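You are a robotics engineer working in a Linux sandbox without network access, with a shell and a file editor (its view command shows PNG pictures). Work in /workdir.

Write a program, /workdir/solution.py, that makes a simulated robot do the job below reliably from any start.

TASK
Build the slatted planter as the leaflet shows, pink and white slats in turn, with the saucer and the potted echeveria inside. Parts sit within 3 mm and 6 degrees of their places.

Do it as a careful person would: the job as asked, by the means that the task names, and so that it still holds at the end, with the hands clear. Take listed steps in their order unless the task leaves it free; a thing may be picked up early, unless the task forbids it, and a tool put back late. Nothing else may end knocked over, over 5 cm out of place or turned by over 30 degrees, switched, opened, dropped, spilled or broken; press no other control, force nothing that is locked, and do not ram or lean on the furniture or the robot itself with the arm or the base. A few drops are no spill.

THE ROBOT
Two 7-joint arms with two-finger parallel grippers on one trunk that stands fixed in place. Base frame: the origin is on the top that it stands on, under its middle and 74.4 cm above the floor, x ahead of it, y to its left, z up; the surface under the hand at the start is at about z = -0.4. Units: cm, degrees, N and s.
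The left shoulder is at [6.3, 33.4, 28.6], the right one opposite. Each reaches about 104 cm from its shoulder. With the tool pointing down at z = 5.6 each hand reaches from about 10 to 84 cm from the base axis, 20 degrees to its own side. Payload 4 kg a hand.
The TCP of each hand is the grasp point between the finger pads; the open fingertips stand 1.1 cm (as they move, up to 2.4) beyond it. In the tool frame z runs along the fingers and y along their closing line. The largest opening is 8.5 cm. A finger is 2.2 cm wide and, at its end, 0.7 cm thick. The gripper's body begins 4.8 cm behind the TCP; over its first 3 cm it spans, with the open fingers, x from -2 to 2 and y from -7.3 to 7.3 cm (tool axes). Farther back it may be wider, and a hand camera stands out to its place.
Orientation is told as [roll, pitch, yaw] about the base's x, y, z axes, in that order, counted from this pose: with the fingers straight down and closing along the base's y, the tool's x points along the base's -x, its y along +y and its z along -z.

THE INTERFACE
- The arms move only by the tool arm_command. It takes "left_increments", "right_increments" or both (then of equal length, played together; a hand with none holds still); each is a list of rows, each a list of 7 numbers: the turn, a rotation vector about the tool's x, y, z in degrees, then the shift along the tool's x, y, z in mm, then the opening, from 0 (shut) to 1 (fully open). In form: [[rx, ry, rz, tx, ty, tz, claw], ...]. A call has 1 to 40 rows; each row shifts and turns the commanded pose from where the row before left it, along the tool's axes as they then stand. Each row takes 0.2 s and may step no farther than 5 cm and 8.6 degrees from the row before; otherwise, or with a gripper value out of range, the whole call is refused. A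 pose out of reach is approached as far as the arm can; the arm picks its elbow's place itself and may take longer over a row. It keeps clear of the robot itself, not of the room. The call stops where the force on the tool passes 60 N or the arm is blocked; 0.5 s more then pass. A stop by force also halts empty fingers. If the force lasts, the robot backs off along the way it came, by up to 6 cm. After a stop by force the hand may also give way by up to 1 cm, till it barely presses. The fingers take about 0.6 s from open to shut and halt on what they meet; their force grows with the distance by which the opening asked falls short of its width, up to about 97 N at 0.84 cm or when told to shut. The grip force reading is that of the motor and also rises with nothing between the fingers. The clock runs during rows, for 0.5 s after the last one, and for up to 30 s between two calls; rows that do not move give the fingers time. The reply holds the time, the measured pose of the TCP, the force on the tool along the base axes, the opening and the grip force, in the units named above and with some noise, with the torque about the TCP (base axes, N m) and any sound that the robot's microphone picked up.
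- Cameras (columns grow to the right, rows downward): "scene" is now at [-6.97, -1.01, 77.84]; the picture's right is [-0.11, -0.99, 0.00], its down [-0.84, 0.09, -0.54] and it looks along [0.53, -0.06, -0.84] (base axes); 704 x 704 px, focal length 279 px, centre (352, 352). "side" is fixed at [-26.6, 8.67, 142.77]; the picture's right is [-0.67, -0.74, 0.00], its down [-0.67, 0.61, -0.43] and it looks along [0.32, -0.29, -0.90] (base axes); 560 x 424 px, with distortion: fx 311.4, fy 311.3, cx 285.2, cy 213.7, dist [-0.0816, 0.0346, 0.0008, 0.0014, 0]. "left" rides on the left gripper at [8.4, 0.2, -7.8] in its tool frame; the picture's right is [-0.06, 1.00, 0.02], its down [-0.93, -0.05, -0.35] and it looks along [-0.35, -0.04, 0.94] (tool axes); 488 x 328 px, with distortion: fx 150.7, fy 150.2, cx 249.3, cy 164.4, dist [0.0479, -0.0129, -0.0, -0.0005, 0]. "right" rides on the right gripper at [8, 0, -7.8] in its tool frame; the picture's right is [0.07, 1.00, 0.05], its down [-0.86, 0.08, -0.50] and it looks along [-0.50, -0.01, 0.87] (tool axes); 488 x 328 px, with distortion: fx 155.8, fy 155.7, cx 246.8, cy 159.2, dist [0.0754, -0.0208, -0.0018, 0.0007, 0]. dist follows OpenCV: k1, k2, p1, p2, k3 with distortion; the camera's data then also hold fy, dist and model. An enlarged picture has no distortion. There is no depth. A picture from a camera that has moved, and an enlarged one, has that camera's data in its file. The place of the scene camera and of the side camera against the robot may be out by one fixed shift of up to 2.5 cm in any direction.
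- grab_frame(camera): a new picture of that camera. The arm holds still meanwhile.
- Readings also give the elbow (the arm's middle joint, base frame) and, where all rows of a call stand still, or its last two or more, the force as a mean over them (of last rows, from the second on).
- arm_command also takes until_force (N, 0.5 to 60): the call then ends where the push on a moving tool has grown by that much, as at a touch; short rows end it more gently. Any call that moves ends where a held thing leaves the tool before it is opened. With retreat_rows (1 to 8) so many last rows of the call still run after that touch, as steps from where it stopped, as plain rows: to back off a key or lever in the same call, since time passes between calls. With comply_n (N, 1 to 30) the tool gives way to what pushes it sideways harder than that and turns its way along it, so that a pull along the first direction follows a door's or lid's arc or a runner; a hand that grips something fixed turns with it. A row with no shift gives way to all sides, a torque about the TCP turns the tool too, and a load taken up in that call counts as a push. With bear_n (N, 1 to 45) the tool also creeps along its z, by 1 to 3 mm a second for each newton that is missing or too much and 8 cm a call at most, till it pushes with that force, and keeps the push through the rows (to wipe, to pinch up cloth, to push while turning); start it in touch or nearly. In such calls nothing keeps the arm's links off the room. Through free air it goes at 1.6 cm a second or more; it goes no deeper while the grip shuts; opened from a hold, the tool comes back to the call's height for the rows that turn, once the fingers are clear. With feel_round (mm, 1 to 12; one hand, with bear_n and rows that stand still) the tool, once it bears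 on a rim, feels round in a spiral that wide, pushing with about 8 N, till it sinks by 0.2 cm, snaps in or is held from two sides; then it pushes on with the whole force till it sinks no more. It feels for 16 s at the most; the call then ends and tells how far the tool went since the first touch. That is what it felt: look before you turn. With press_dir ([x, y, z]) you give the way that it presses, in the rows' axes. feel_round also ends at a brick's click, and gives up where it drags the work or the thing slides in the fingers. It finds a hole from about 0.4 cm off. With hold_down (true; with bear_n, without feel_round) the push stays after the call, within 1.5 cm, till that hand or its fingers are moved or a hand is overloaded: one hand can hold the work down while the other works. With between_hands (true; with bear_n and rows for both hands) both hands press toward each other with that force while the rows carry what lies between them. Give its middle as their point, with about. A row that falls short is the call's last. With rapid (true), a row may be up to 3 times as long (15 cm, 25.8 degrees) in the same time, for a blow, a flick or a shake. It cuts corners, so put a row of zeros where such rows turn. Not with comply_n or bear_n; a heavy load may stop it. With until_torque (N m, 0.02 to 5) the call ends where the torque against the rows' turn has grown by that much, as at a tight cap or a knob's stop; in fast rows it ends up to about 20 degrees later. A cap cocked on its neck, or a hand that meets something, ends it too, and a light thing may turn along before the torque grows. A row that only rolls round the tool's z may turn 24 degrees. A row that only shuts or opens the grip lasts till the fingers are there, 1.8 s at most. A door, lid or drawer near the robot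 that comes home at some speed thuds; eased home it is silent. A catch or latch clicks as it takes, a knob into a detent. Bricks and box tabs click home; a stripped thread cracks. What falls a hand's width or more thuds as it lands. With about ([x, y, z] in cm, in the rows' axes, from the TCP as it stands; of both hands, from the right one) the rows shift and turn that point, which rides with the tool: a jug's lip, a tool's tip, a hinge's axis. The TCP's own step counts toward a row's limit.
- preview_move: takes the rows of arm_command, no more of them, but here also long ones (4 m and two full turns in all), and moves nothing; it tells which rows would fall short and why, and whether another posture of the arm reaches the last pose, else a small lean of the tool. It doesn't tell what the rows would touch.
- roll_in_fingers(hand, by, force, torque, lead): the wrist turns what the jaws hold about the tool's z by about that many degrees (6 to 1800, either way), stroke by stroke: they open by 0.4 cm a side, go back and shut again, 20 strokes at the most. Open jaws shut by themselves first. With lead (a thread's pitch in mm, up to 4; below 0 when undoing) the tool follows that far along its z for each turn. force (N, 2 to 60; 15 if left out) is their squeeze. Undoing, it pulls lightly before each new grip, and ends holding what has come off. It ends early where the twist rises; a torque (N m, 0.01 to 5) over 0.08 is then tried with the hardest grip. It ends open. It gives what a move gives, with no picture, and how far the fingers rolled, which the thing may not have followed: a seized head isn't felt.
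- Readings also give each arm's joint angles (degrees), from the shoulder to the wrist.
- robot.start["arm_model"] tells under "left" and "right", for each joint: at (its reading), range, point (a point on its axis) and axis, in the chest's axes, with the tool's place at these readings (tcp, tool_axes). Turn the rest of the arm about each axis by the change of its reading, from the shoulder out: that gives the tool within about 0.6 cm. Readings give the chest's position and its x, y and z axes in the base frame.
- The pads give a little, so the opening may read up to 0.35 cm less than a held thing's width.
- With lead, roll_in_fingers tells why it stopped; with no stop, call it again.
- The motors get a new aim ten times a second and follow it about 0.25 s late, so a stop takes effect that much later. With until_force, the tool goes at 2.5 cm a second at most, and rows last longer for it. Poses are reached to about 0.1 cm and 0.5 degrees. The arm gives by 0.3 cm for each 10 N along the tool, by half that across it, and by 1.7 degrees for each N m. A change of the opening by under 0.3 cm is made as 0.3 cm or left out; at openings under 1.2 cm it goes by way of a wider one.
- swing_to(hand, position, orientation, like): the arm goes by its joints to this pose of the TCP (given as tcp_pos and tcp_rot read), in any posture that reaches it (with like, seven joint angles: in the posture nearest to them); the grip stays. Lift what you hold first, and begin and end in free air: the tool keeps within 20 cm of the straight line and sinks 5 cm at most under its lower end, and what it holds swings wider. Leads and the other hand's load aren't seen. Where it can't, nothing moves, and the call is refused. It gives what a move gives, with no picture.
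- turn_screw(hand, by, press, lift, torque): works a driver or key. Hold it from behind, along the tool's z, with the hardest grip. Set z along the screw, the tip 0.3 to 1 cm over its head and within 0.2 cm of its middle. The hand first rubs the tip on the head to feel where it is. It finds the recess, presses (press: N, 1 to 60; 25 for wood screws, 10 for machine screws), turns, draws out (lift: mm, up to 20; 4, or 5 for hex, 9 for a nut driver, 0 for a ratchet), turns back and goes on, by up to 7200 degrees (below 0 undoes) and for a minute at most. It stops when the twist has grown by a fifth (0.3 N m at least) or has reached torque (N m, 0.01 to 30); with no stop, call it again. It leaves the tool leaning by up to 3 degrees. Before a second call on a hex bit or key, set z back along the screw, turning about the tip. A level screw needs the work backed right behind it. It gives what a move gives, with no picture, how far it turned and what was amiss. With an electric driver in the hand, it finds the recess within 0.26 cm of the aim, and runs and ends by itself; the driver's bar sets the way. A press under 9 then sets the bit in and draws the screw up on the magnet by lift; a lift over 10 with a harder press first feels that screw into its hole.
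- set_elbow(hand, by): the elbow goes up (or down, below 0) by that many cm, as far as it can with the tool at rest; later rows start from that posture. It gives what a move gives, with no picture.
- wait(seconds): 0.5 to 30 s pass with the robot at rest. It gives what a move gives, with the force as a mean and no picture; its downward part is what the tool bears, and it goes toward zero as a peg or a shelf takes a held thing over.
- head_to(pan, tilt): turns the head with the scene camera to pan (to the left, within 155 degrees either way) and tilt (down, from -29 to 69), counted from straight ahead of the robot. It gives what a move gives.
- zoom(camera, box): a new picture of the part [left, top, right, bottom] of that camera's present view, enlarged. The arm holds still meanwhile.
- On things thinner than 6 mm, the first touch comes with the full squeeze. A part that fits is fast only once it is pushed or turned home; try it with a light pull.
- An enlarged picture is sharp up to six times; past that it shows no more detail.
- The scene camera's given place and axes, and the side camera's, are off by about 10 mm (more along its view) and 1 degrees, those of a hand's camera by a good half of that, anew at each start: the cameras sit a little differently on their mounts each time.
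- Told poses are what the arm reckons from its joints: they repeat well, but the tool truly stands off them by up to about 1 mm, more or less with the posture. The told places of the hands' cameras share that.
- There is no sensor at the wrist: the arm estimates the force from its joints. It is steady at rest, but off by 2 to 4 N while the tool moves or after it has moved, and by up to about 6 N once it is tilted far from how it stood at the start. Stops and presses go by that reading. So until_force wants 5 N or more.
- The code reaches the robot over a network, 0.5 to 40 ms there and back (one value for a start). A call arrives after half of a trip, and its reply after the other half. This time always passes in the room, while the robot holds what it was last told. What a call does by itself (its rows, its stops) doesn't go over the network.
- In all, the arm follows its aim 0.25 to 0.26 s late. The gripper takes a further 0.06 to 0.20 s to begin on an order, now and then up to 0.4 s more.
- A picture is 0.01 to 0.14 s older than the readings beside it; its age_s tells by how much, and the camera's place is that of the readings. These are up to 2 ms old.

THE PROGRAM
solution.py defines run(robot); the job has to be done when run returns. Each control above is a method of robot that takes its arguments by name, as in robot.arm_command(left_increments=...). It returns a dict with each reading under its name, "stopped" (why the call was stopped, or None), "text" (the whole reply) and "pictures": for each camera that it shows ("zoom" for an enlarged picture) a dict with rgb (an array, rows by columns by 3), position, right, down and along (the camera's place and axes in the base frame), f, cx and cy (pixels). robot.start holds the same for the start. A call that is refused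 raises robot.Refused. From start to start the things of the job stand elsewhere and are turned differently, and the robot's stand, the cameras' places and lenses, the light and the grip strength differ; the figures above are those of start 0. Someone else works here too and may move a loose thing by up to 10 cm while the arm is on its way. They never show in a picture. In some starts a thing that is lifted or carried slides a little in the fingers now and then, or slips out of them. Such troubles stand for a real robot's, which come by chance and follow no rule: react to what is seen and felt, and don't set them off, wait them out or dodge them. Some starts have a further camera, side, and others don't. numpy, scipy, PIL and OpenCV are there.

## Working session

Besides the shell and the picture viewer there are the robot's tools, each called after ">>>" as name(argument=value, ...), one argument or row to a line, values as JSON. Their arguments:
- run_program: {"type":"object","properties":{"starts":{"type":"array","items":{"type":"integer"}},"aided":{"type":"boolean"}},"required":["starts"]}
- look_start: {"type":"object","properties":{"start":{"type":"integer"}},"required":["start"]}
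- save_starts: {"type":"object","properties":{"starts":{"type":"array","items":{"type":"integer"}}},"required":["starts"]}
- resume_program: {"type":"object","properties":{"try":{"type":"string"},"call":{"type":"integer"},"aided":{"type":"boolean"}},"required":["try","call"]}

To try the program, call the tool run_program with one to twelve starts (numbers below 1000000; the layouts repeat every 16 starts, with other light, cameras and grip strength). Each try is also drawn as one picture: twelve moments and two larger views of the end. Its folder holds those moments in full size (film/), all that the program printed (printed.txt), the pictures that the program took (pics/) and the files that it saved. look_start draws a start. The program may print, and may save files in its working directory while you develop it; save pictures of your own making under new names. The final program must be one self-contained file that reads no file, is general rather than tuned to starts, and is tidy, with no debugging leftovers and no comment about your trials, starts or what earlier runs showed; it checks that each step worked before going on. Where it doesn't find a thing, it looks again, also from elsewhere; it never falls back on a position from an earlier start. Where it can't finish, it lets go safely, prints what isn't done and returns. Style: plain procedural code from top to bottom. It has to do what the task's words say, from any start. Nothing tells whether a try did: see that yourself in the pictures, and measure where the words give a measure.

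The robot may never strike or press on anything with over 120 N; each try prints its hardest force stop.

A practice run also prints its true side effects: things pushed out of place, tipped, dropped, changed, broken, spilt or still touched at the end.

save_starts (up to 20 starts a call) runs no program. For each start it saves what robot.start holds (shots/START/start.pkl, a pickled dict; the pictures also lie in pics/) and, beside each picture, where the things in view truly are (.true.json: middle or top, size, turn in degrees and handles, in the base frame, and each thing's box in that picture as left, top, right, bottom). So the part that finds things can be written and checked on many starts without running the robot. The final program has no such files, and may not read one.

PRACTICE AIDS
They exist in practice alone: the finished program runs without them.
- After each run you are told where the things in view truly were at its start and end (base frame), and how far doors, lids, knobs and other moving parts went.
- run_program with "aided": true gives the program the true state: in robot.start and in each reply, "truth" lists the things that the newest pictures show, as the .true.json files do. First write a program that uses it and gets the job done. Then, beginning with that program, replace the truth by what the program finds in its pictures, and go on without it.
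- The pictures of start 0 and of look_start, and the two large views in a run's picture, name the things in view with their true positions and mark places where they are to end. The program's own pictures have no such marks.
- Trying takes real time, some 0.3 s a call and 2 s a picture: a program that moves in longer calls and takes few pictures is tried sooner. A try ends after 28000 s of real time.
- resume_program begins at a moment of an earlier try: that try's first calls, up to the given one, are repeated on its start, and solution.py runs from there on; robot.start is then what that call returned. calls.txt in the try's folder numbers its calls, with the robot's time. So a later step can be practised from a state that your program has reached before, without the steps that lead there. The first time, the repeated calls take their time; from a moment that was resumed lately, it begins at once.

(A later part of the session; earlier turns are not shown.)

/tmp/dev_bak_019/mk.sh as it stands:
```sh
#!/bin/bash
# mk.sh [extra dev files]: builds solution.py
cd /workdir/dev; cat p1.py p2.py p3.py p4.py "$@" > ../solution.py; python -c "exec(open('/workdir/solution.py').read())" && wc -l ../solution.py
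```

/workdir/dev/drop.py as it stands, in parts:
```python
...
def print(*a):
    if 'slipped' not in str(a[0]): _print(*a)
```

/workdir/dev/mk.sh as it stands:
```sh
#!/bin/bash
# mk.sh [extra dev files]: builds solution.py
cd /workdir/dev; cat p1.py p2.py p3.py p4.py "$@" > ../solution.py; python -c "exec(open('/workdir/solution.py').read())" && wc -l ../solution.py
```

>>> run_program(
  starts=[435,436,437,438,439,440,441,442,443,444,445,446],
)

```text
start 435: the program ran to its end; ended at 499 s after 399 calls; force stops 0; side effects: none; picture: runs/026_start435/film.png
truly, at the start (base frame, cm): pink slat middle [26.1, 11.5, 4.5], turned -82.0 degrees; white slat middle [30.5, -18.4, 4.5], turned -82.0 degrees; pink slat middle [24.9, 19.5, 4.5], turned 98.0 degrees; white slat middle [31.1, -22.4, 4.5], turned -82.0 degrees; pink slat middle [31.7, -26.4, 4.5], turned 98.0 degrees; white slat middle [24.4, 23.5, 4.5], turned -82.0 degrees; pink slat middle [25.5, 15.5, 4.5], turned -82.0 degrees; white slat middle [29.9, -14.4, 4.5], turned 98.0 degrees; top ring middle [38.0, 19.4, 2.1], turned 98.0 degrees; drip saucer middle [43.2, 3.8, 1.8], turned 95.0 degrees; potted echeveria middle [38.0, -30.3, 5.9], turned -121.0 degrees; planter leaflet middle [62.4, 9.4, 13.1], turned -81.0 degrees; planter base middle [32.8, -0.8, 1.6], turned -82.0 degrees; planter project board middle [36.5, -0.2, 1.0], turned -82.0 degrees
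truly, at the end (base frame, cm): pink slat middle [36.5, -0.3, 4.8], turned -82.0 degrees; white slat middle [35.8, -3.2, 4.8], turned -127.0 degrees; pink slat middle [28.8, -1.4, 4.8], turned 98.0 degrees; white slat middle [29.5, 1.5, 4.8], turned -127.0 degrees; pink slat middle [33.2, -4.8, 4.8], turned 8.0 degrees; white slat middle [35.0, 2.3, 4.8], turned -37.0 degrees; pink slat middle [32.1, 3.0, 4.8], turned 8.0 degrees; white slat middle [30.3, -4.0, 4.8], turned -37.0 degrees; top ring middle [32.6, -0.8, 7.7], turned 53.0 degrees; drip saucer middle [32.7, -0.9, 2.4], turned 58.0 degrees; potted echeveria middle [32.6, -0.9, 6.9], turned -72.0 degrees; yellow t-shirt middle [21.0, 53.7, 3.3], its own corners (two of the hem, then the upper outer ends) [[15.4, 50.4, 0.0], [19.7, 55.8, 0.0], [31.6, 54.2, 0.0], [24.0, 50.2, -0.1]], the middle of its top edge [22.9, 51.8, 7.5], 17% lying open
The planter is built.

start 436: the program ran to its end; ended at 484 s after 396 calls; force stops 0; side effects: none; picture: runs/026_start436/film.png
truly, at the start (base frame, cm): pink slat middle [26.6, 33.3, 4.2], turned 92.0 degrees; white slat middle [26.9, 25.2, 4.2], turned 92.0 degrees; pink slat middle [28.6, -13.6, 4.2], turned -88.0 degrees; white slat middle [26.7, 29.2, 4.2], turned -88.0 degrees; pink slat middle [28.7, -17.7, 4.2], turned 92.0 degrees; white slat middle [27.1, 21.1, 4.2], turned 92.0 degrees; pink slat middle [28.4, -9.5, 4.2], turned 92.0 degrees; white slat middle [28.2, -5.5, 4.2], turned 92.0 degrees; top ring middle [37.0, 27.8, 1.7], turned -157.0 degrees; drip saucer middle [49.8, -3.5, 1.4], turned -86.0 degrees; potted echeveria middle [39.2, -20.6, 5.5], turned -122.0 degrees; planter leaflet middle [63.4,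 10.2, 12.7], turned -89.0 degrees; planter project board middle [36.4, 8.2, 0.6], turned -88.0 degrees; planter base middle [32.5, 8.0, 1.2], turned -88.0 degrees; cactus middle [61.5, 56.1, 7.5], turned -128.0 degrees
truly, at the end (base frame, cm): pink slat middle [32.4, 12.0, 4.5], turned 1.0 degrees; white slat middle [29.7, 5.1, 4.5], turned 136.0 degrees; pink slat middle [32.6, 4.1, 4.5], turned -179.0 degrees; white slat middle [29.6, 10.8, 4.5], turned -134.0 degrees; pink slat middle [28.5, 7.9, 4.5], turned 92.0 degrees; white slat middle [35.3, 10.9, 4.5], turned 136.0 degrees; pink slat middle [36.5, 8.1, 4.5], turned 91.0 degrees; white slat middle [35.4, 5.3, 4.5], turned 46.0 degrees; top ring middle [32.5, 8.0, 7.4], turned -179.0 degrees; drip saucer middle [32.5, 8.0, 2.1], turned 169.0 degrees; potted echeveria middle [32.5, 8.0, 6.6], turned -75.0 degrees; yellow t-shirt middle [26.4, 63.4, 2.9], its own corners (two of the hem, then the upper outer ends) [[20.6, 60.7, -0.4], [25.4, 65.7, -0.4], [37.1, 62.8, -0.4], [29.0, 59.6, -0.5]], the middle of its top edge [28.1, 61.3, 7.1], 17% lying open; cactus middle [61.5, 56.1, 7.5], turned -128.0 degrees
The planter is built.

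start 437: the program ran to its end; ended at 485 s after 396 calls; force stops 0; side effects: none; picture: runs/026_start437/film.png
truly, at the start (base frame, cm): pink slat middle [25.1, -22.4, 4.0], turned -99.0 degrees; white slat middle [31.4, 18.2, 4.0], turned 81.0 degrees; pink slat middle [30.2, 10.5, 4.0], turned -99.0 degrees; white slat middle [30.8, 14.3, 4.0], turned -99.0 degrees; pink slat middle [25.7, -18.5, 4.0], turned 81.0 degrees; white slat middle [24.5, -26.2, 4.0], turned 81.0 degrees; pink slat middle [29.6, 6.6, 4.0], turned -99.0 degrees; white slat middle [23.9, -30.1, 4.0], turned 81.0 degrees; top ring middle [41.1, 10.3, 1.6], turned -71.0 degrees; drip saucer middle [45.4, -24.5, 1.3], turned 114.0 degrees; potted echeveria middle [31.1, -34.3, 5.3], turned 7.0 degrees; planter leaflet middle [62.9, -11.4, 12.7], turned -99.0 degrees; cactus middle [57.3, -56.8, 7.5], turned 69.0 degrees; cactus middle [70.1, 20.4, 7.5], turned -157.0 degrees; planter project board middle [35.9, -7.2, 0.5], turned -99.0 degrees; planter base middle [32.2, -6.7, 1.1], turned -99.0 degrees
truly, at the end (base frame, cm): pink slat middle [28.6, -6.0, 4.3], turned -100.0 degrees; white slat middle [29.2, -8.8, 4.3], turned 124.0 degrees; pink slat middle [33.0, -2.9, 4.3], turned 169.0 degrees; white slat middle [30.2, -3.5, 4.3], turned -145.0 degrees; pink slat middle [31.7, -10.4, 4.3], turned -11.0 degrees; white slat middle [34.5, -9.8, 4.3], turned 35.0 degrees; pink slat middle [36.1, -7.3, 4.3], turned -100.0 degrees; white slat middle [35.5, -4.5, 4.3], turned 124.0 degrees; top ring middle [32.3, -6.7, 7.1], turned -55.0 degrees; drip saucer middle [32.3, -6.6, 1.9], turned 119.0 degrees; potted echeveria middle [32.4, -6.7, 6.3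], turned 57.0 degrees; yellow t-shirt middle [37.0, 48.9, 2.9], its own corners (two of the hem, then the upper outer ends) [[30.7, 47.4, -0.4], [36.4, 51.3, -0.4], [47.3, 46.2, -0.4], [38.8, 44.6, -0.5]], the middle of its top edge [38.2, 46.5, 7.1], 17% lying open; cactus middle [57.3, -56.8, 7.5], turned 69.0 degrees; clear tub middle [60.9, 44.1, 6.0], turned 37.0 degrees
The planter is built.

start 438: the program ran to its end; ended at 507 s after 403 calls; force stops 0; side effects: none; picture: runs/026_start438/film.png
truly, at the start (base frame, cm): pink slat middle [33.3, 27.3, 3.8], turned -103.0 degrees; white slat middle [35.1, 35.1, 3.8], turned -103.0 degrees; pink slat middle [24.0, -13.2, 3.8], turned -103.0 degrees; white slat middle [32.4, 23.5, 3.8], turned 77.0 degrees; pink slat middle [26.6, -1.7, 3.8], turned 77.0 degrees; white slat middle [34.2, 31.2, 3.8], turned 77.0 degrees; pink slat middle [24.8, -9.4, 3.8], turned 77.0 degrees; white slat middle [25.7, -5.5, 3.8], turned 77.0 degrees; top ring middle [46.6, 25.2, 1.3], turned 74.0 degrees; drip saucer middle [35.9, -3.2, 1.0], turned 59.0 degrees; potted echeveria middle [29.7, -17.5, 5.1], turned 38.0 degrees; planter leaflet middle [64.4, 4.6, 12.4], turned -102.0 degrees; planter project board middle [37.8, 9.0, 0.3], turned -103.0 degrees; planter base middle [34.1, 9.8, 0.8], turned -103.0 degrees; cactus middle [74.4, 52.2, 7.2], turned 112.0 degrees
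truly, at the end (base frame, cm): pink slat middle [35.1, 13.7, 4.0], turned 167.0 degrees; white slat middle [30.9, 7.9, 4.0], turned 122.0 degrees; pink slat middle [38.0, 9.0, 4.0], turned -103.0 degrees; white slat middle [32.2, 13.2, 4.0], turned -148.0 degrees; pink slat middle [33.3, 6.2, 4.0], turned 166.0 degrees; white slat middle [37.5, 11.9, 4.0], turned -58.0 degrees; pink slat middle [30.4, 10.8, 4.0], turned 77.0 degrees; white slat middle [36.2, 6.6, 4.0], turned -148.0 degrees; top ring middle [34.2, 9.9, 6.9], turned 32.0 degrees; drip saucer middle [34.1, 9.9, 1.7], turned 60.0 degrees; potted echeveria middle [34.1, 9.8, 6.1], turned 70.0 degrees; brush pot middle [16.1, 63.0, 3.9], turned -104.0 degrees; yellow t-shirt middle [42.9, 64.9, 2.6], its own corners (two of the hem, then the upper outer ends) [[36.5, 63.8, -0.7], [42.5, 67.3, -0.7], [53.0, 61.5, -0.7], [44.4, 60.5, -0.8]], the middle of its top edge [43.9, 62.4, 6.8], 17% lying open
The planter is built.

start 439: the program ran to its end; ended at 522 s after 399 calls; force stops 0; side effects: none; picture: runs/026_start439/film.png
truly, at the start (base frame, cm): pink slat middle [21.4, 23.1, 4.4], turned 100.0 degrees; white slat middle [22.8, 14.9, 4.4], turned 100.0 degrees; pink slat middle [22.1, 19.0, 4.4], turned 100.0 degrees; white slat middle [23.5, 10.8, 4.4], turned 100.0 degrees; pink slat middle [30.1, -28.4, 4.4], turned -80.0 degrees; white slat middle [28.0, -16.1, 4.4], turned -80.0 degrees; pink slat middle [29.4, -24.3, 4.4], turned 100.0 degrees; white slat middle [28.7, -20.2, 4.4], turned 100.0 degrees; top ring middle [34.7, 18.3, 1.8], turned -101.0 degrees; drip saucer middle [47.1, -3.6, 1.5], turned -68.0 degrees; potted echeveria middle [41.9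, -28.8, 5.8], turned -48.0 degrees; planter leaflet middle [61.5, 3.4, 12.8], turned -80.0 degrees; planter project board middle [34.6, -1.1, 0.7], turned -80.0 degrees; planter base middle [30.6, -1.8, 1.3], turned -80.0 degrees
truly, at the end (base frame, cm): pink slat middle [34.6, -1.1, 4.7], turned 100.0 degrees; white slat middle [28.3, -5.1, 4.7], turned 145.0 degrees; pink slat middle [29.9, 2.2, 4.7], turned -170.0 degrees; white slat middle [32.9, 1.5, 4.7], turned 145.0 degrees; pink slat middle [31.3, -5.8, 4.7], turned -171.0 degrees; white slat middle [33.9, -4.1, 4.7], turned -125.0 degrees; pink slat middle [26.6, -2.5, 4.7], turned 100.0 degrees; white slat middle [27.3, 0.5, 4.7], turned 55.0 degrees; top ring middle [30.6, -1.9, 7.7], turned -125.0 degrees; drip saucer middle [30.7, -1.7, 2.2], turned -73.0 degrees; potted echeveria middle [30.7, -1.7, 6.8], turned 7.0 degrees; cactus middle [38.8, 58.7, 7.6], turned 117.0 degrees; yellow t-shirt middle [17.8, 52.4, 3.0], its own corners (two of the hem, then the upper outer ends) [[12.3, 49.0, -0.4], [16.5, 54.5, -0.4], [28.4, 53.1, -0.4], [20.8, 49.0, -0.4]], the middle of its top edge [19.7, 50.5, 7.2], 17% lying open
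The planter is built.

start 440: the program ran to its end; ended at 516 s after 410 calls; force stops 0; side effects: none; picture: runs/026_start440/film.png
truly, at the start (base frame, cm): pink slat middle [23.7, 16.9, 4.4], turned 91.0 degrees; white slat middle [24.6, -22.8, 4.4], turned 91.0 degrees; pink slat middle [23.5, 25.3, 4.4], turned -89.0 degrees; white slat middle [24.5, -18.6, 4.4], turned 91.0 degrees; pink slat middle [24.4, -14.4, 4.4], turned 91.0 degrees; white slat middle [23.6, 21.1, 4.4], turned -89.0 degrees; pink slat middle [23.8, 12.8, 4.4], turned 91.0 degrees; white slat middle [24.7, -26.9, 4.4], turned 91.0 degrees; top ring middle [38.2, 19.2, 1.9], turned -115.0 degrees; drip saucer middle [31.5, -12.4, 1.6], turned -108.0 degrees; potted echeveria middle [33.4, -21.4, 5.8], turned -122.0 degrees; planter leaflet middle [60.2, -2.6, 12.8], turned -89.0 degrees; cactus middle [61.9, 33.3, 7.6], turned 1.0 degrees; planter project board middle [33.0, -0.6, 0.8], turned -89.0 degrees; planter base middle [29.1, -0.7, 1.4], turned -89.0 degrees; brush pot middle [52.6, 55.3, 4.3], turned 147.0 degrees
truly, at the end (base frame, cm): pink slat middle [33.2, -0.6, 4.7], turned 92.0 degrees; white slat middle [26.1, 2.0, 4.7], turned 47.0 degrees; pink slat middle [29.3, -4.8, 4.7], turned -177.0 degrees; white slat middle [32.1, -3.5, 4.7], turned 47.0 degrees; pink slat middle [25.0, -1.0, 4.7], turned 92.0 degrees; white slat middle [31.8, 2.2, 4.7], turned -42.0 degrees; pink slat middle [28.9, 3.3, 4.7], turned -178.0 degrees; white slat middle [26.3, -3.8, 4.7], turned 138.0 degrees; top ring middle [29.1, -0.8, 7.8], turned -177.0 degrees; drip saucer middle [29.1, -0.7, 2.2], turned -106.0 degrees; potted echeveria middle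 [29.1, -0.7, 6.9], turned -104.0 degrees; yellow t-shirt middle [24.2, 54.8, 3.1], its own corners (two of the hem, then the upper outer ends) [[18.3, 52.2, -0.3], [23.2, 57.0, -0.3], [34.8, 54.0, -0.3], [26.7, 50.9, -0.3]], the middle of its top edge [25.8, 52.7, 7.2], 17% lying open; cactus middle [7.6, 56.5, 7.6], turned -1.0 degrees; brush pot middle [52.6, 55.3, 4.3], turned 147.0 degrees
The planter is built.

start 441: the program ran to its end; ended at 497 s after 400 calls; force stops 0; side effects: none; picture: runs/026_start441/film.png
truly, at the start (base frame, cm): pink slat middle [20.9, 24.0, 4.4], turned 101.0 degrees; white slat middle [22.3, 16.3, 4.4], turned 101.0 degrees; pink slat middle [21.6, 20.1, 4.4], turned 101.0 degrees; white slat middle [28.5, -16.6, 4.4], turned 101.0 degrees; pink slat middle [27.8, -12.8, 4.4], turned 101.0 degrees; white slat middle [23.0, 12.4, 4.4], turned -79.0 degrees; pink slat middle [29.2, -20.5, 4.4], turned -79.0 degrees; white slat middle [29.9, -24.3, 4.4], turned 101.0 degrees; top ring middle [35.3, 19.9, 2.0], turned -58.0 degrees; drip saucer middle [42.4, -0.8, 1.7], turned 169.0 degrees; potted echeveria middle [48.3, -23.0, 5.7], turned -116.0 degrees; planter base middle [30.0, 0.7, 1.5], turned -79.0 degrees; planter project board middle [33.7, 1.4, 0.9], turned -79.0 degrees; planter leaflet middle [60.1, 6.6, 13.1], turned -80.0 degrees; cactus middle [70.8, -26.0, 7.8], turned -131.0 degrees; brush pot middle [48.9, 56.0, 4.5], turned -176.0 degrees
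truly, at the end (base frame, cm): pink slat middle [29.3, 4.3, 4.7], turned 10.0 degrees; white slat middle [27.8, -2.6, 4.7], turned 145.0 degrees; pink slat middle [26.2, -0.1, 4.7], turned 100.0 degrees; white slat middle [33.1, -1.7, 4.7], turned 55.0 degrees; pink slat middle [30.6, -3.2, 4.7], turned 10.0 degrees; white slat middle [32.2, 3.7, 4.7], turned -35.0 degrees; pink slat middle [33.8, 1.2, 4.7], turned -80.0 degrees; white slat middle [26.8, 2.7, 4.7], turned 55.0 degrees; top ring middle [30.0, 0.5, 7.5], turned -80.0 degrees; drip saucer middle [30.1, 0.5, 2.3], turned 164.0 degrees; potted echeveria middle [29.9, 0.4, 6.7], turned -76.0 degrees; yellow t-shirt middle [16.0, 54.6, 3.3], its own corners (two of the hem, then the upper outer ends) [[10.5, 51.1, -0.1], [14.6, 56.7, -0.1], [26.6, 55.5, -0.1], [19.1, 51.2, -0.1]], the middle of its top edge [17.9, 52.8, 7.5], 17% lying open; brush pot middle [48.9, 56.0, 4.5], turned -176.0 degrees
The planter is built.

start 442: the program ran to its end; ended at 499 s after 394 calls; force stops 0; side effects: none; picture: runs/026_start442/film.png
truly, at the start (base frame, cm): pink slat middle [21.2, -17.2, 3.7], turned 77.0 degrees; white slat middle [23.8, -5.7, 3.7], turned -103.0 degrees; pink slat middle [29.5, 19.2, 3.7], turned 79.0 degrees; white slat middle [31.3, 26.9, 3.7], turned -103.0 degrees; pink slat middle [30.4, 23.1, 3.7], turned -103.0 degrees; white slat middle [22.1, -13.3, 3.7], turned 77.0 degrees; pink slat middle [22.9, -9.5, 3.7], turned 77.0 degrees; white slat middle [32.1, 30.7, 3.7], turned 77.0 degrees; top ring middle [44.9, 21.8, 1.3], turned 98.0 degrees; drip saucer middle [46.4, -1.4, 1.0], turned 135.0 degrees; potted echeveria middle [32.0, -25.1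, 5.0], turned -51.0 degrees; planter leaflet middle [63.4, 7.9, 12.4], turned -102.0 degrees; planter project board middle [34.9, 4.9, 0.2], turned -103.0 degrees; planter base middle [31.2, 5.7, 0.8], turned -103.0 degrees; cactus middle [74.7, 43.1, 7.2], turned 127.0 degrees
truly, at the end (base frame, cm): pink slat middle [27.5, 6.6, 4.0], turned 77.0 degrees; white slat middle [33.3, 2.5, 4.0], turned -148.0 degrees; pink slat middle [32.0, 9.5, 4.0], turned 168.0 degrees; white slat middle [34.5, 7.8, 4.0], turned -57.0 degrees; pink slat middle [30.4, 2.0, 4.0], turned -13.0 degrees; white slat middle [29.2, 9.0, 4.0], turned 32.0 degrees; pink slat middle [35.0, 4.9, 4.0], turned 77.0 degrees; white slat middle [28.0, 3.7, 4.0], turned -57.0 degrees; top ring middle [31.2, 5.7, 6.8], turned 78.0 degrees; drip saucer middle [31.2, 5.8, 1.6], turned 33.0 degrees; potted echeveria middle [31.3, 5.7, 6.0], turned -3.0 degrees; yellow t-shirt middle [39.9, 60.8, 2.6], its own corners (two of the hem, then the upper outer ends) [[33.5, 59.7, -0.8], [39.4, 63.2, -0.8], [49.9, 57.4, -0.7], [41.4, 56.5, -0.8]], the middle of its top edge [40.9, 58.3, 6.8], 17% lying open
The planter is built.

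start 443: the program ran to its end; ended at 529 s after 413 calls; force stops 0; side effects: none; picture: runs/026_start443/film.png
truly, at the start (base frame, cm): pink slat middle [21.2, -21.9, 4.3], turned -96.0 degrees; white slat middle [25.9, 23.3, 4.3], turned 84.0 degrees; pink slat middle [25.5, 19.3, 4.3], turned 84.0 degrees; white slat middle [22.4, -10.2, 4.3], turned 84.0 degrees; pink slat middle [25.1, 15.4, 4.3], turned 84.0 degrees; white slat middle [22.0, -14.1, 4.3], turned 84.0 degrees; pink slat middle [21.6, -18.0, 4.3], turned 84.0 degrees; white slat middle [26.4, 27.2, 4.3], turned 83.0 degrees; top ring middle [37.4, 20.5, 1.9], turned -73.0 degrees; drip saucer middle [38.0, 0.2, 1.6], turned -70.0 degrees; potted echeveria middle [37.2, -24.6, 5.6], turned 180.0 degrees; planter leaflet middle [58.1, -7.2, 13.0], turned -97.0 degrees; planter project board middle [32.2, 1.7, 0.8], turned -96.0 degrees; planter base middle [28.4, 2.1, 1.4], turned -96.0 degrees
truly, at the end (base frame, cm): pink slat middle [32.4, 1.7, 4.6], turned -95.0 degrees; white slat middle [31.5, 4.5, 4.6], turned 130.0 degrees; pink slat middle [24.7, 2.4, 4.6], turned 84.0 degrees; white slat middle [26.1, 5.0, 4.6], turned 40.0 degrees; pink slat middle [28.9, 5.9, 4.6], turned 175.0 degrees; white slat middle [31.0, -0.9, 4.6], turned 40.0 degrees; pink slat middle [28.2, -1.7, 4.6], turned -6.0 degrees; white slat middle [25.6, -0.4, 4.6], turned 130.0 degrees; top ring middle [28.6, 2.1, 7.5], turned -95.0 degrees; drip saucer middle [28.6, 2.0, 2.3], turned -59.0 degrees; potted echeveria middle [28.6, 2.1, 6.7], turned -141.0 degrees; yellow t-shirt middle [30.5, 57.9, 3.2], its own corners (two of the hem, then the upper outer ends) [[24.2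, 56.0, -0.1], [29.8, 60.2, -0.1], [40.9, 55.7, -0.1], [32.5, 53.7, -0.2]], the middle of its top edge [31.8, 55.5, 7.4], 17% lying open; cactus middle [10.3, 55.4, 7.8], turned 132.0 degrees; clear tub middle [54.1, 56.8, 6.3], turned -39.0 degrees
The planter is built.

start 444: the program ran to its end; ended at 549 s after 424 calls; force stops 0; side effects: none; picture: runs/026_start444/film.png
truly, at the start (base frame, cm): pink slat middle [28.1, 21.1, 4.7], turned 83.0 degrees; white slat middle [23.5, -13.6, 4.7], turned -97.0 degrees; pink slat middle [28.6, 25.2, 4.7], turned 83.0 degrees; white slat middle [27.6, 17.0, 4.7], turned 83.0 degrees; pink slat middle [24.1, -9.5, 4.7], turned 83.0 degrees; white slat middle [23.0, -17.7, 4.7], turned 83.0 degrees; pink slat middle [29.2, 29.2, 4.7], turned -97.0 degrees; white slat middle [22.5, -21.7, 4.7], turned 83.0 degrees; top ring middle [41.4, 21.4, 2.2], turned 83.0 degrees; drip saucer middle [45.6, -9.0, 1.8], turned -98.0 degrees; potted echeveria middle [37.0, -24.7, 6.0], turned 101.0 degrees; planter base middle [30.7, 3.1, 1.6], turned -97.0 degrees; planter project board middle [34.5, 2.6, 1.0], turned -97.0 degrees; planter leaflet middle [60.9, -2.6, 13.1], turned -98.0 degrees; yellow t-shirt middle [34.3, 58.7, 3.4], its own corners (two of the hem, then the upper outer ends) [[28.0, 57.1, 0.0], [33.6, 61.1, 0.0], [44.6, 56.3, 0.0], [36.2, 54.5, 0.0]], the middle of its top edge [35.5, 56.4, 7.5], 17% lying open; cactus middle [58.1, 57.0, 7.9], turned -67.0 degrees
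truly, at the end (base frame, cm): pink slat middle [31.2, 7.1, 5.0], turned 173.0 degrees; white slat middle [33.2, -0.1, 5.0], turned -142.0 degrees; pink slat middle [34.7, 2.6, 5.0], turned 82.0 degrees; white slat middle [27.6, 0.6, 5.0], turned 128.0 degrees; pink slat middle [26.7, 3.6, 5.0], turned 83.0 degrees; white slat middle [28.2, 6.3, 5.0], turned 38.0 degrees; pink slat middle [30.2, -0.9, 5.0], turned -7.0 degrees; white slat middle [33.9, 5.5, 5.0], turned 128.0 degrees; top ring middle [30.7, 3.1, 7.9], turned 38.0 degrees; drip saucer middle [30.7, 3.2, 2.5], turned 165.0 degrees; potted echeveria middle [30.8, 3.2, 7.1], turned 134.0 degrees; yellow t-shirt middle [34.3, 58.7, 3.4], its own corners (two of the hem, then the upper outer ends) [[28.0, 57.1, 0.0], [33.6, 61.1, 0.0], [44.6, 56.3, 0.0], [36.2, 54.5, 0.0]], the middle of its top edge [35.5, 56.4, 7.5], 17% lying open; clear tub middle [12.0, 63.6, 6.4], turned 111.0 degrees; cactus middle [58.1, 57.0, 7.9], turned -67.0 degrees
The potted echeveria slipped out of the fingers.
The planter is built.

start 445: the program ran to its end; ended at 537 s after 426 calls; force stops 0; side effects: none; picture: runs/026_start445/film.png
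truly, at the start (base frame, cm): pink slat middle [24.6, -11.2, 4.0], turned -99.0 degrees; white slat middle [29.2, 19.4, 4.0], turned 81.0 degrees; pink slat middle [29.8, 23.4, 4.0], turned 81.0 degrees; white slat middle [30.5, 27.5, 4.0], turned 81.0 degrees; pink slat middle [28.6, 15.3, 4.0], turned -99.0 degrees; white slat middle [24.0, -15.2, 4.0], turned 81.0 degrees; pink slat middle [23.4, -19.3, 4.0], turned 81.0 degrees; white slat middle [22.7, -23.3, 4.0], turned 81.0 degrees; top ring middle [43.1, 21.2, 1.5], turned 35.0 degrees; drip saucer middle [40.7, -3.0, 1.2], turned -163.0 degrees; potted echeveria middle [32.8, -23.6, 5.4], turned 118.0 degrees; planter leaflet middle [61.6, -2.6, 12.5], turned -99.0 degrees; planter base middle [31.4, 1.3, 1.0], turned -99.0 degrees; planter project board middle [35.3, 0.8, 0.4], turned -99.0 degrees
truly, at the end (base frame, cm): pink slat middle [30.8, -2.7, 4.3], turned 172.0 degrees; white slat middle [34.5, 3.7, 4.3], turned 127.0 degrees; pink slat middle [35.3, 0.8, 4.3], turned 82.0 degrees; white slat middle [28.1, -1.1, 4.3], turned 127.0 degrees; pink slat middle [31.9, 5.2, 4.3], turned -8.0 degrees; white slat middle [33.8, -1.9, 4.3], turned 37.0 degrees; pink slat middle [27.4, 1.9, 4.3], turned 82.0 degrees; white slat middle [28.9, 4.5, 4.3], turned -143.0 degrees; top ring middle [31.3, 1.3, 7.3], turned -8.0 degrees; drip saucer middle [31.5, 1.4, 1.9], turned -97.0 degrees; potted echeveria middle [31.4, 1.3, 6.4], turned 154.0 degrees; yellow t-shirt middle [36.2, 56.9, 2.7], its own corners (two of the hem, then the upper outer ends) [[29.9, 55.3, -0.7], [35.5, 59.3, -0.7], [46.5, 54.2, -0.6], [38.0, 52.6, -0.7]], the middle of its top edge [37.4, 54.5, 6.9], 17% lying open
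The white slat slipped out of the fingers.
The planter is built.

start 446: the program ran to its end; ended at 496 s after 394 calls; force stops 0; side effects: none; picture: runs/026_start446/film.png
truly, at the start (base frame, cm): pink slat middle [26.2, -19.4, 4.7], turned 83.0 degrees; white slat middle [31.0, 19.7, 4.7], turned 83.0 degrees; pink slat middle [31.5, 23.8, 4.7], turned 83.0 degrees; white slat middle [30.5, 15.6, 4.7], turned 83.0 degrees; pink slat middle [25.7, -23.6, 4.7], turned -97.0 degrees; white slat middle [32.0, 27.9, 4.7], turned 83.0 degrees; pink slat middle [26.7, -15.3, 4.7], turned 83.0 degrees; white slat middle [27.2, -11.2, 4.7], turned -97.0 degrees; top ring middle [44.4, 20.1, 2.2], turned 57.0 degrees; drip saucer middle [45.9, 2.7, 1.8], turned -127.0 degrees; potted echeveria middle [43.4, -28.3, 6.1], turned 137.0 degrees; planter leaflet middle [64.6, -0.5, 13.1], turned -97.0 degrees; planter project board middle [37.7, 1.1, 1.0], turned -97.0 degrees; planter base middle [33.7, 1.6, 1.6], turned -97.0 degrees
truly, at the end (base frame, cm): pink slat middle [33.2, -2.4, 5.0], turned -7.0 degrees; white slat middle [36.8, 4.1, 5.0], turned 128.0 degrees; pink slat middle [34.2, 5.6, 5.0], turned 173.0 degrees; white slat middle [31.2, 4.8, 5.0], turned -142.0 degrees; pink slat middle [29.7, 2.1, 5.0], turned -97.0 degrees; white slat middle [30.5, -0.9, 5.0], turned 128.0 degrees; pink slat middle [37.7, 1.1, 5.0], turned 83.0 degrees; white slat middle [36.2, -1.6, 5.0], turned -142.0 degrees; top ring middle [33.7, 1.6, 8.0], turned 38.0 degrees; drip saucer middle [33.7, 1.7, 2.5], turned -118.0 degrees; potted echeveria middle [33.8, 1.6, 7.1], turned 175.0 degrees; yellow t-shirt middle [36.8, 57.3, 3.3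], its own corners (two of the hem, then the upper outer ends) [[30.6, 55.5, 0.0], [36.2, 59.6, 0.0], [47.2, 54.9, 0.0], [38.8, 53.1, -0.1]], the middle of its top edge [38.1, 54.9, 7.5], 17% lying open; brush pot middle [64.4, 50.7, 4.6], turned -20.0 degrees
The planter is built.
```

```bash
cd /workdir/dev && python sd.py 026; grep -n "0.3, 'slat': 0.5" p4.py ../solution.py; ls ../runs | tail -3
```

```text
start435 
start436 
start437 
start438 v17 saucer/blue cj v26
start439 
start440 
start441 v60 slat/white cj v68
start442 
start443 v17 saucer/blue Csc v33
start444 
start445 
start446 
132 of 132
p4.py:382:        if left < {'ring': 0.3, 'slat': 0.5}.get(part['kind'], 0.75) or not holding(job, hand, part):
../solution.py:1291:        if left < {'ring': 0.3, 'slat': 0.5}.get(part['kind'], 0.75) or not holding(job, hand, part):
026_start444
026_start445
026_start446
```

View /workdir/runs/026_start444/film.png

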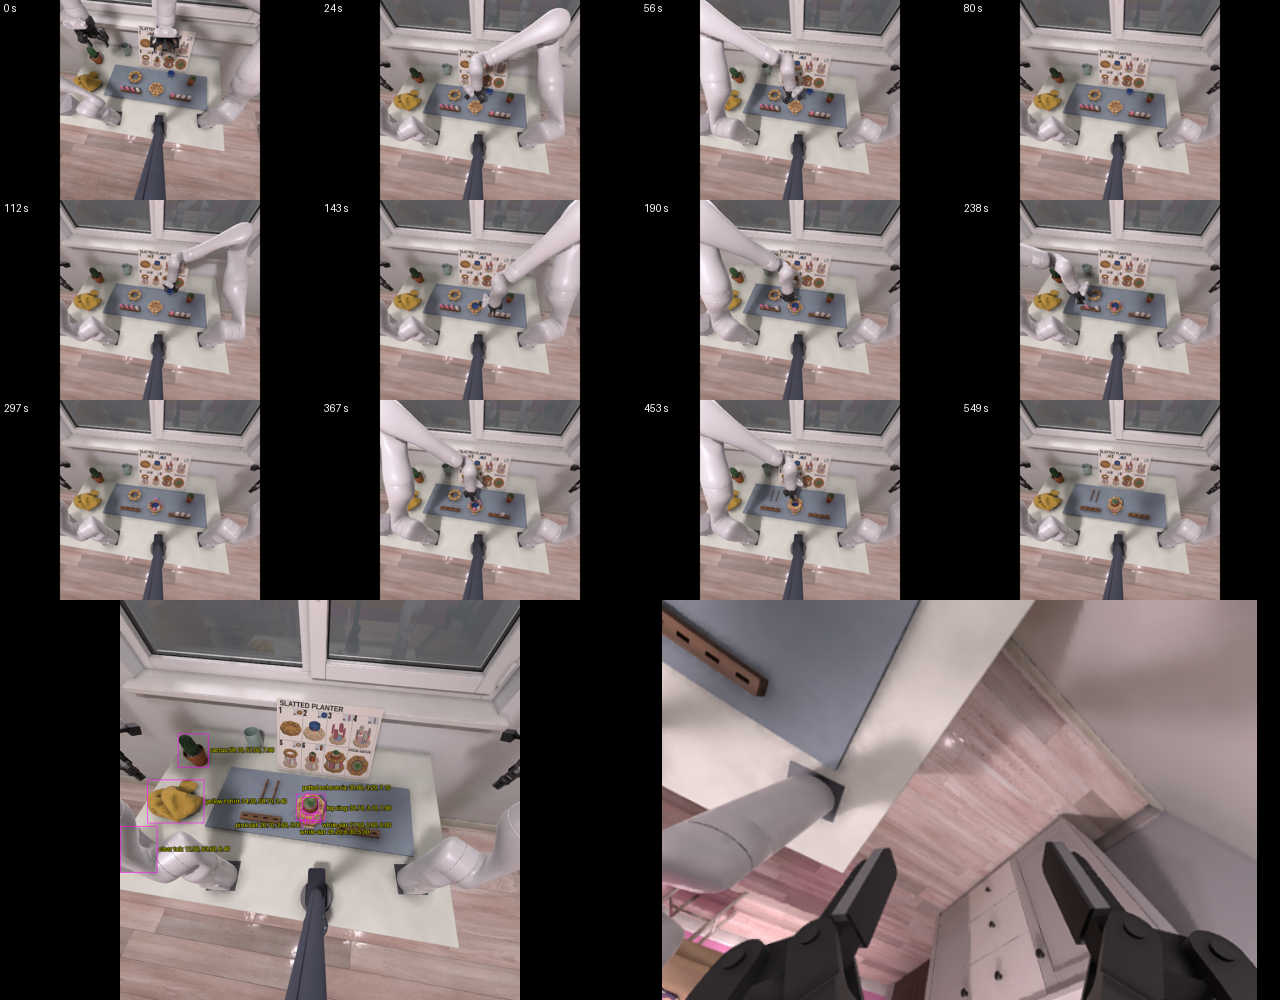

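```bash
cd /workdir/dev && ./mk.sh && cd .. && awk 'length>120' solution.py | wc -l; grep -n -i -E "truth|pickle|open\(|DEV|debug|trace|imwrite|\.save|start [0-9]|trial|earlier|TODO" solution.py; python - <<'E'
import ast, collections
src=open('/workdir/solution.py').read(); t=ast.parse(src)
loads=collections.Counter(n.id for n in ast.walk(t) if isinstance(n,ast.Name) and isinstance(n.ctx,ast.Load))
top=[]
for n in t.body:
    if isinstance(n,ast.FunctionDef): top.append(n.name)
    elif isinstance(n,ast.Assign): top+= [x.id for tg in n.targets for x in ast.walk(tg) if isinstance(x,ast.Name)]
    elif isinstance(n,(ast.Import,ast.ImportFrom)): top+=[a.asname or a.name for a in n.names]
print('unused top-level:',[x for x in top if not loads[x]], 'dups:',[k for k,v in collections.Counter(top).items() if v>1])
for f in [n for n in t.body if isinstance(n,ast.FunctionDef)]:
    st={x.id for x in ast.walk(f) if isinstance(x,ast.Name) and isinstance(x.ctx,ast.Store)}|{a.arg for a in f.args.args}
    ld={x.id for x in ast.walk(f) if isinstance(x,ast.Name) and isinstance(x.ctx,ast.Load)}
    if st-ld-{'_'}: print(f.name, st-ld-{'_'})
print('classes:',[n.name for n in ast.walk(t) if isinstance(n,ast.ClassDef)])
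E
grep -n "print(" solution.py; md5sum solution.py
```

```text
1498 ../solution.py
0
unused top-level: ['run'] dups: []
search {'row'}
classes: []
1448:            print('The %s slipped out of the fingers.' % name_of(part))
1493:        print('Stopped:', trouble)
1498:    print('Not done; still to be built in: %s.' % ', '.join(left) if left else 'The planter is built.')
2be0ccaeea56eda03d2198eff92cb36f  solution.py
```

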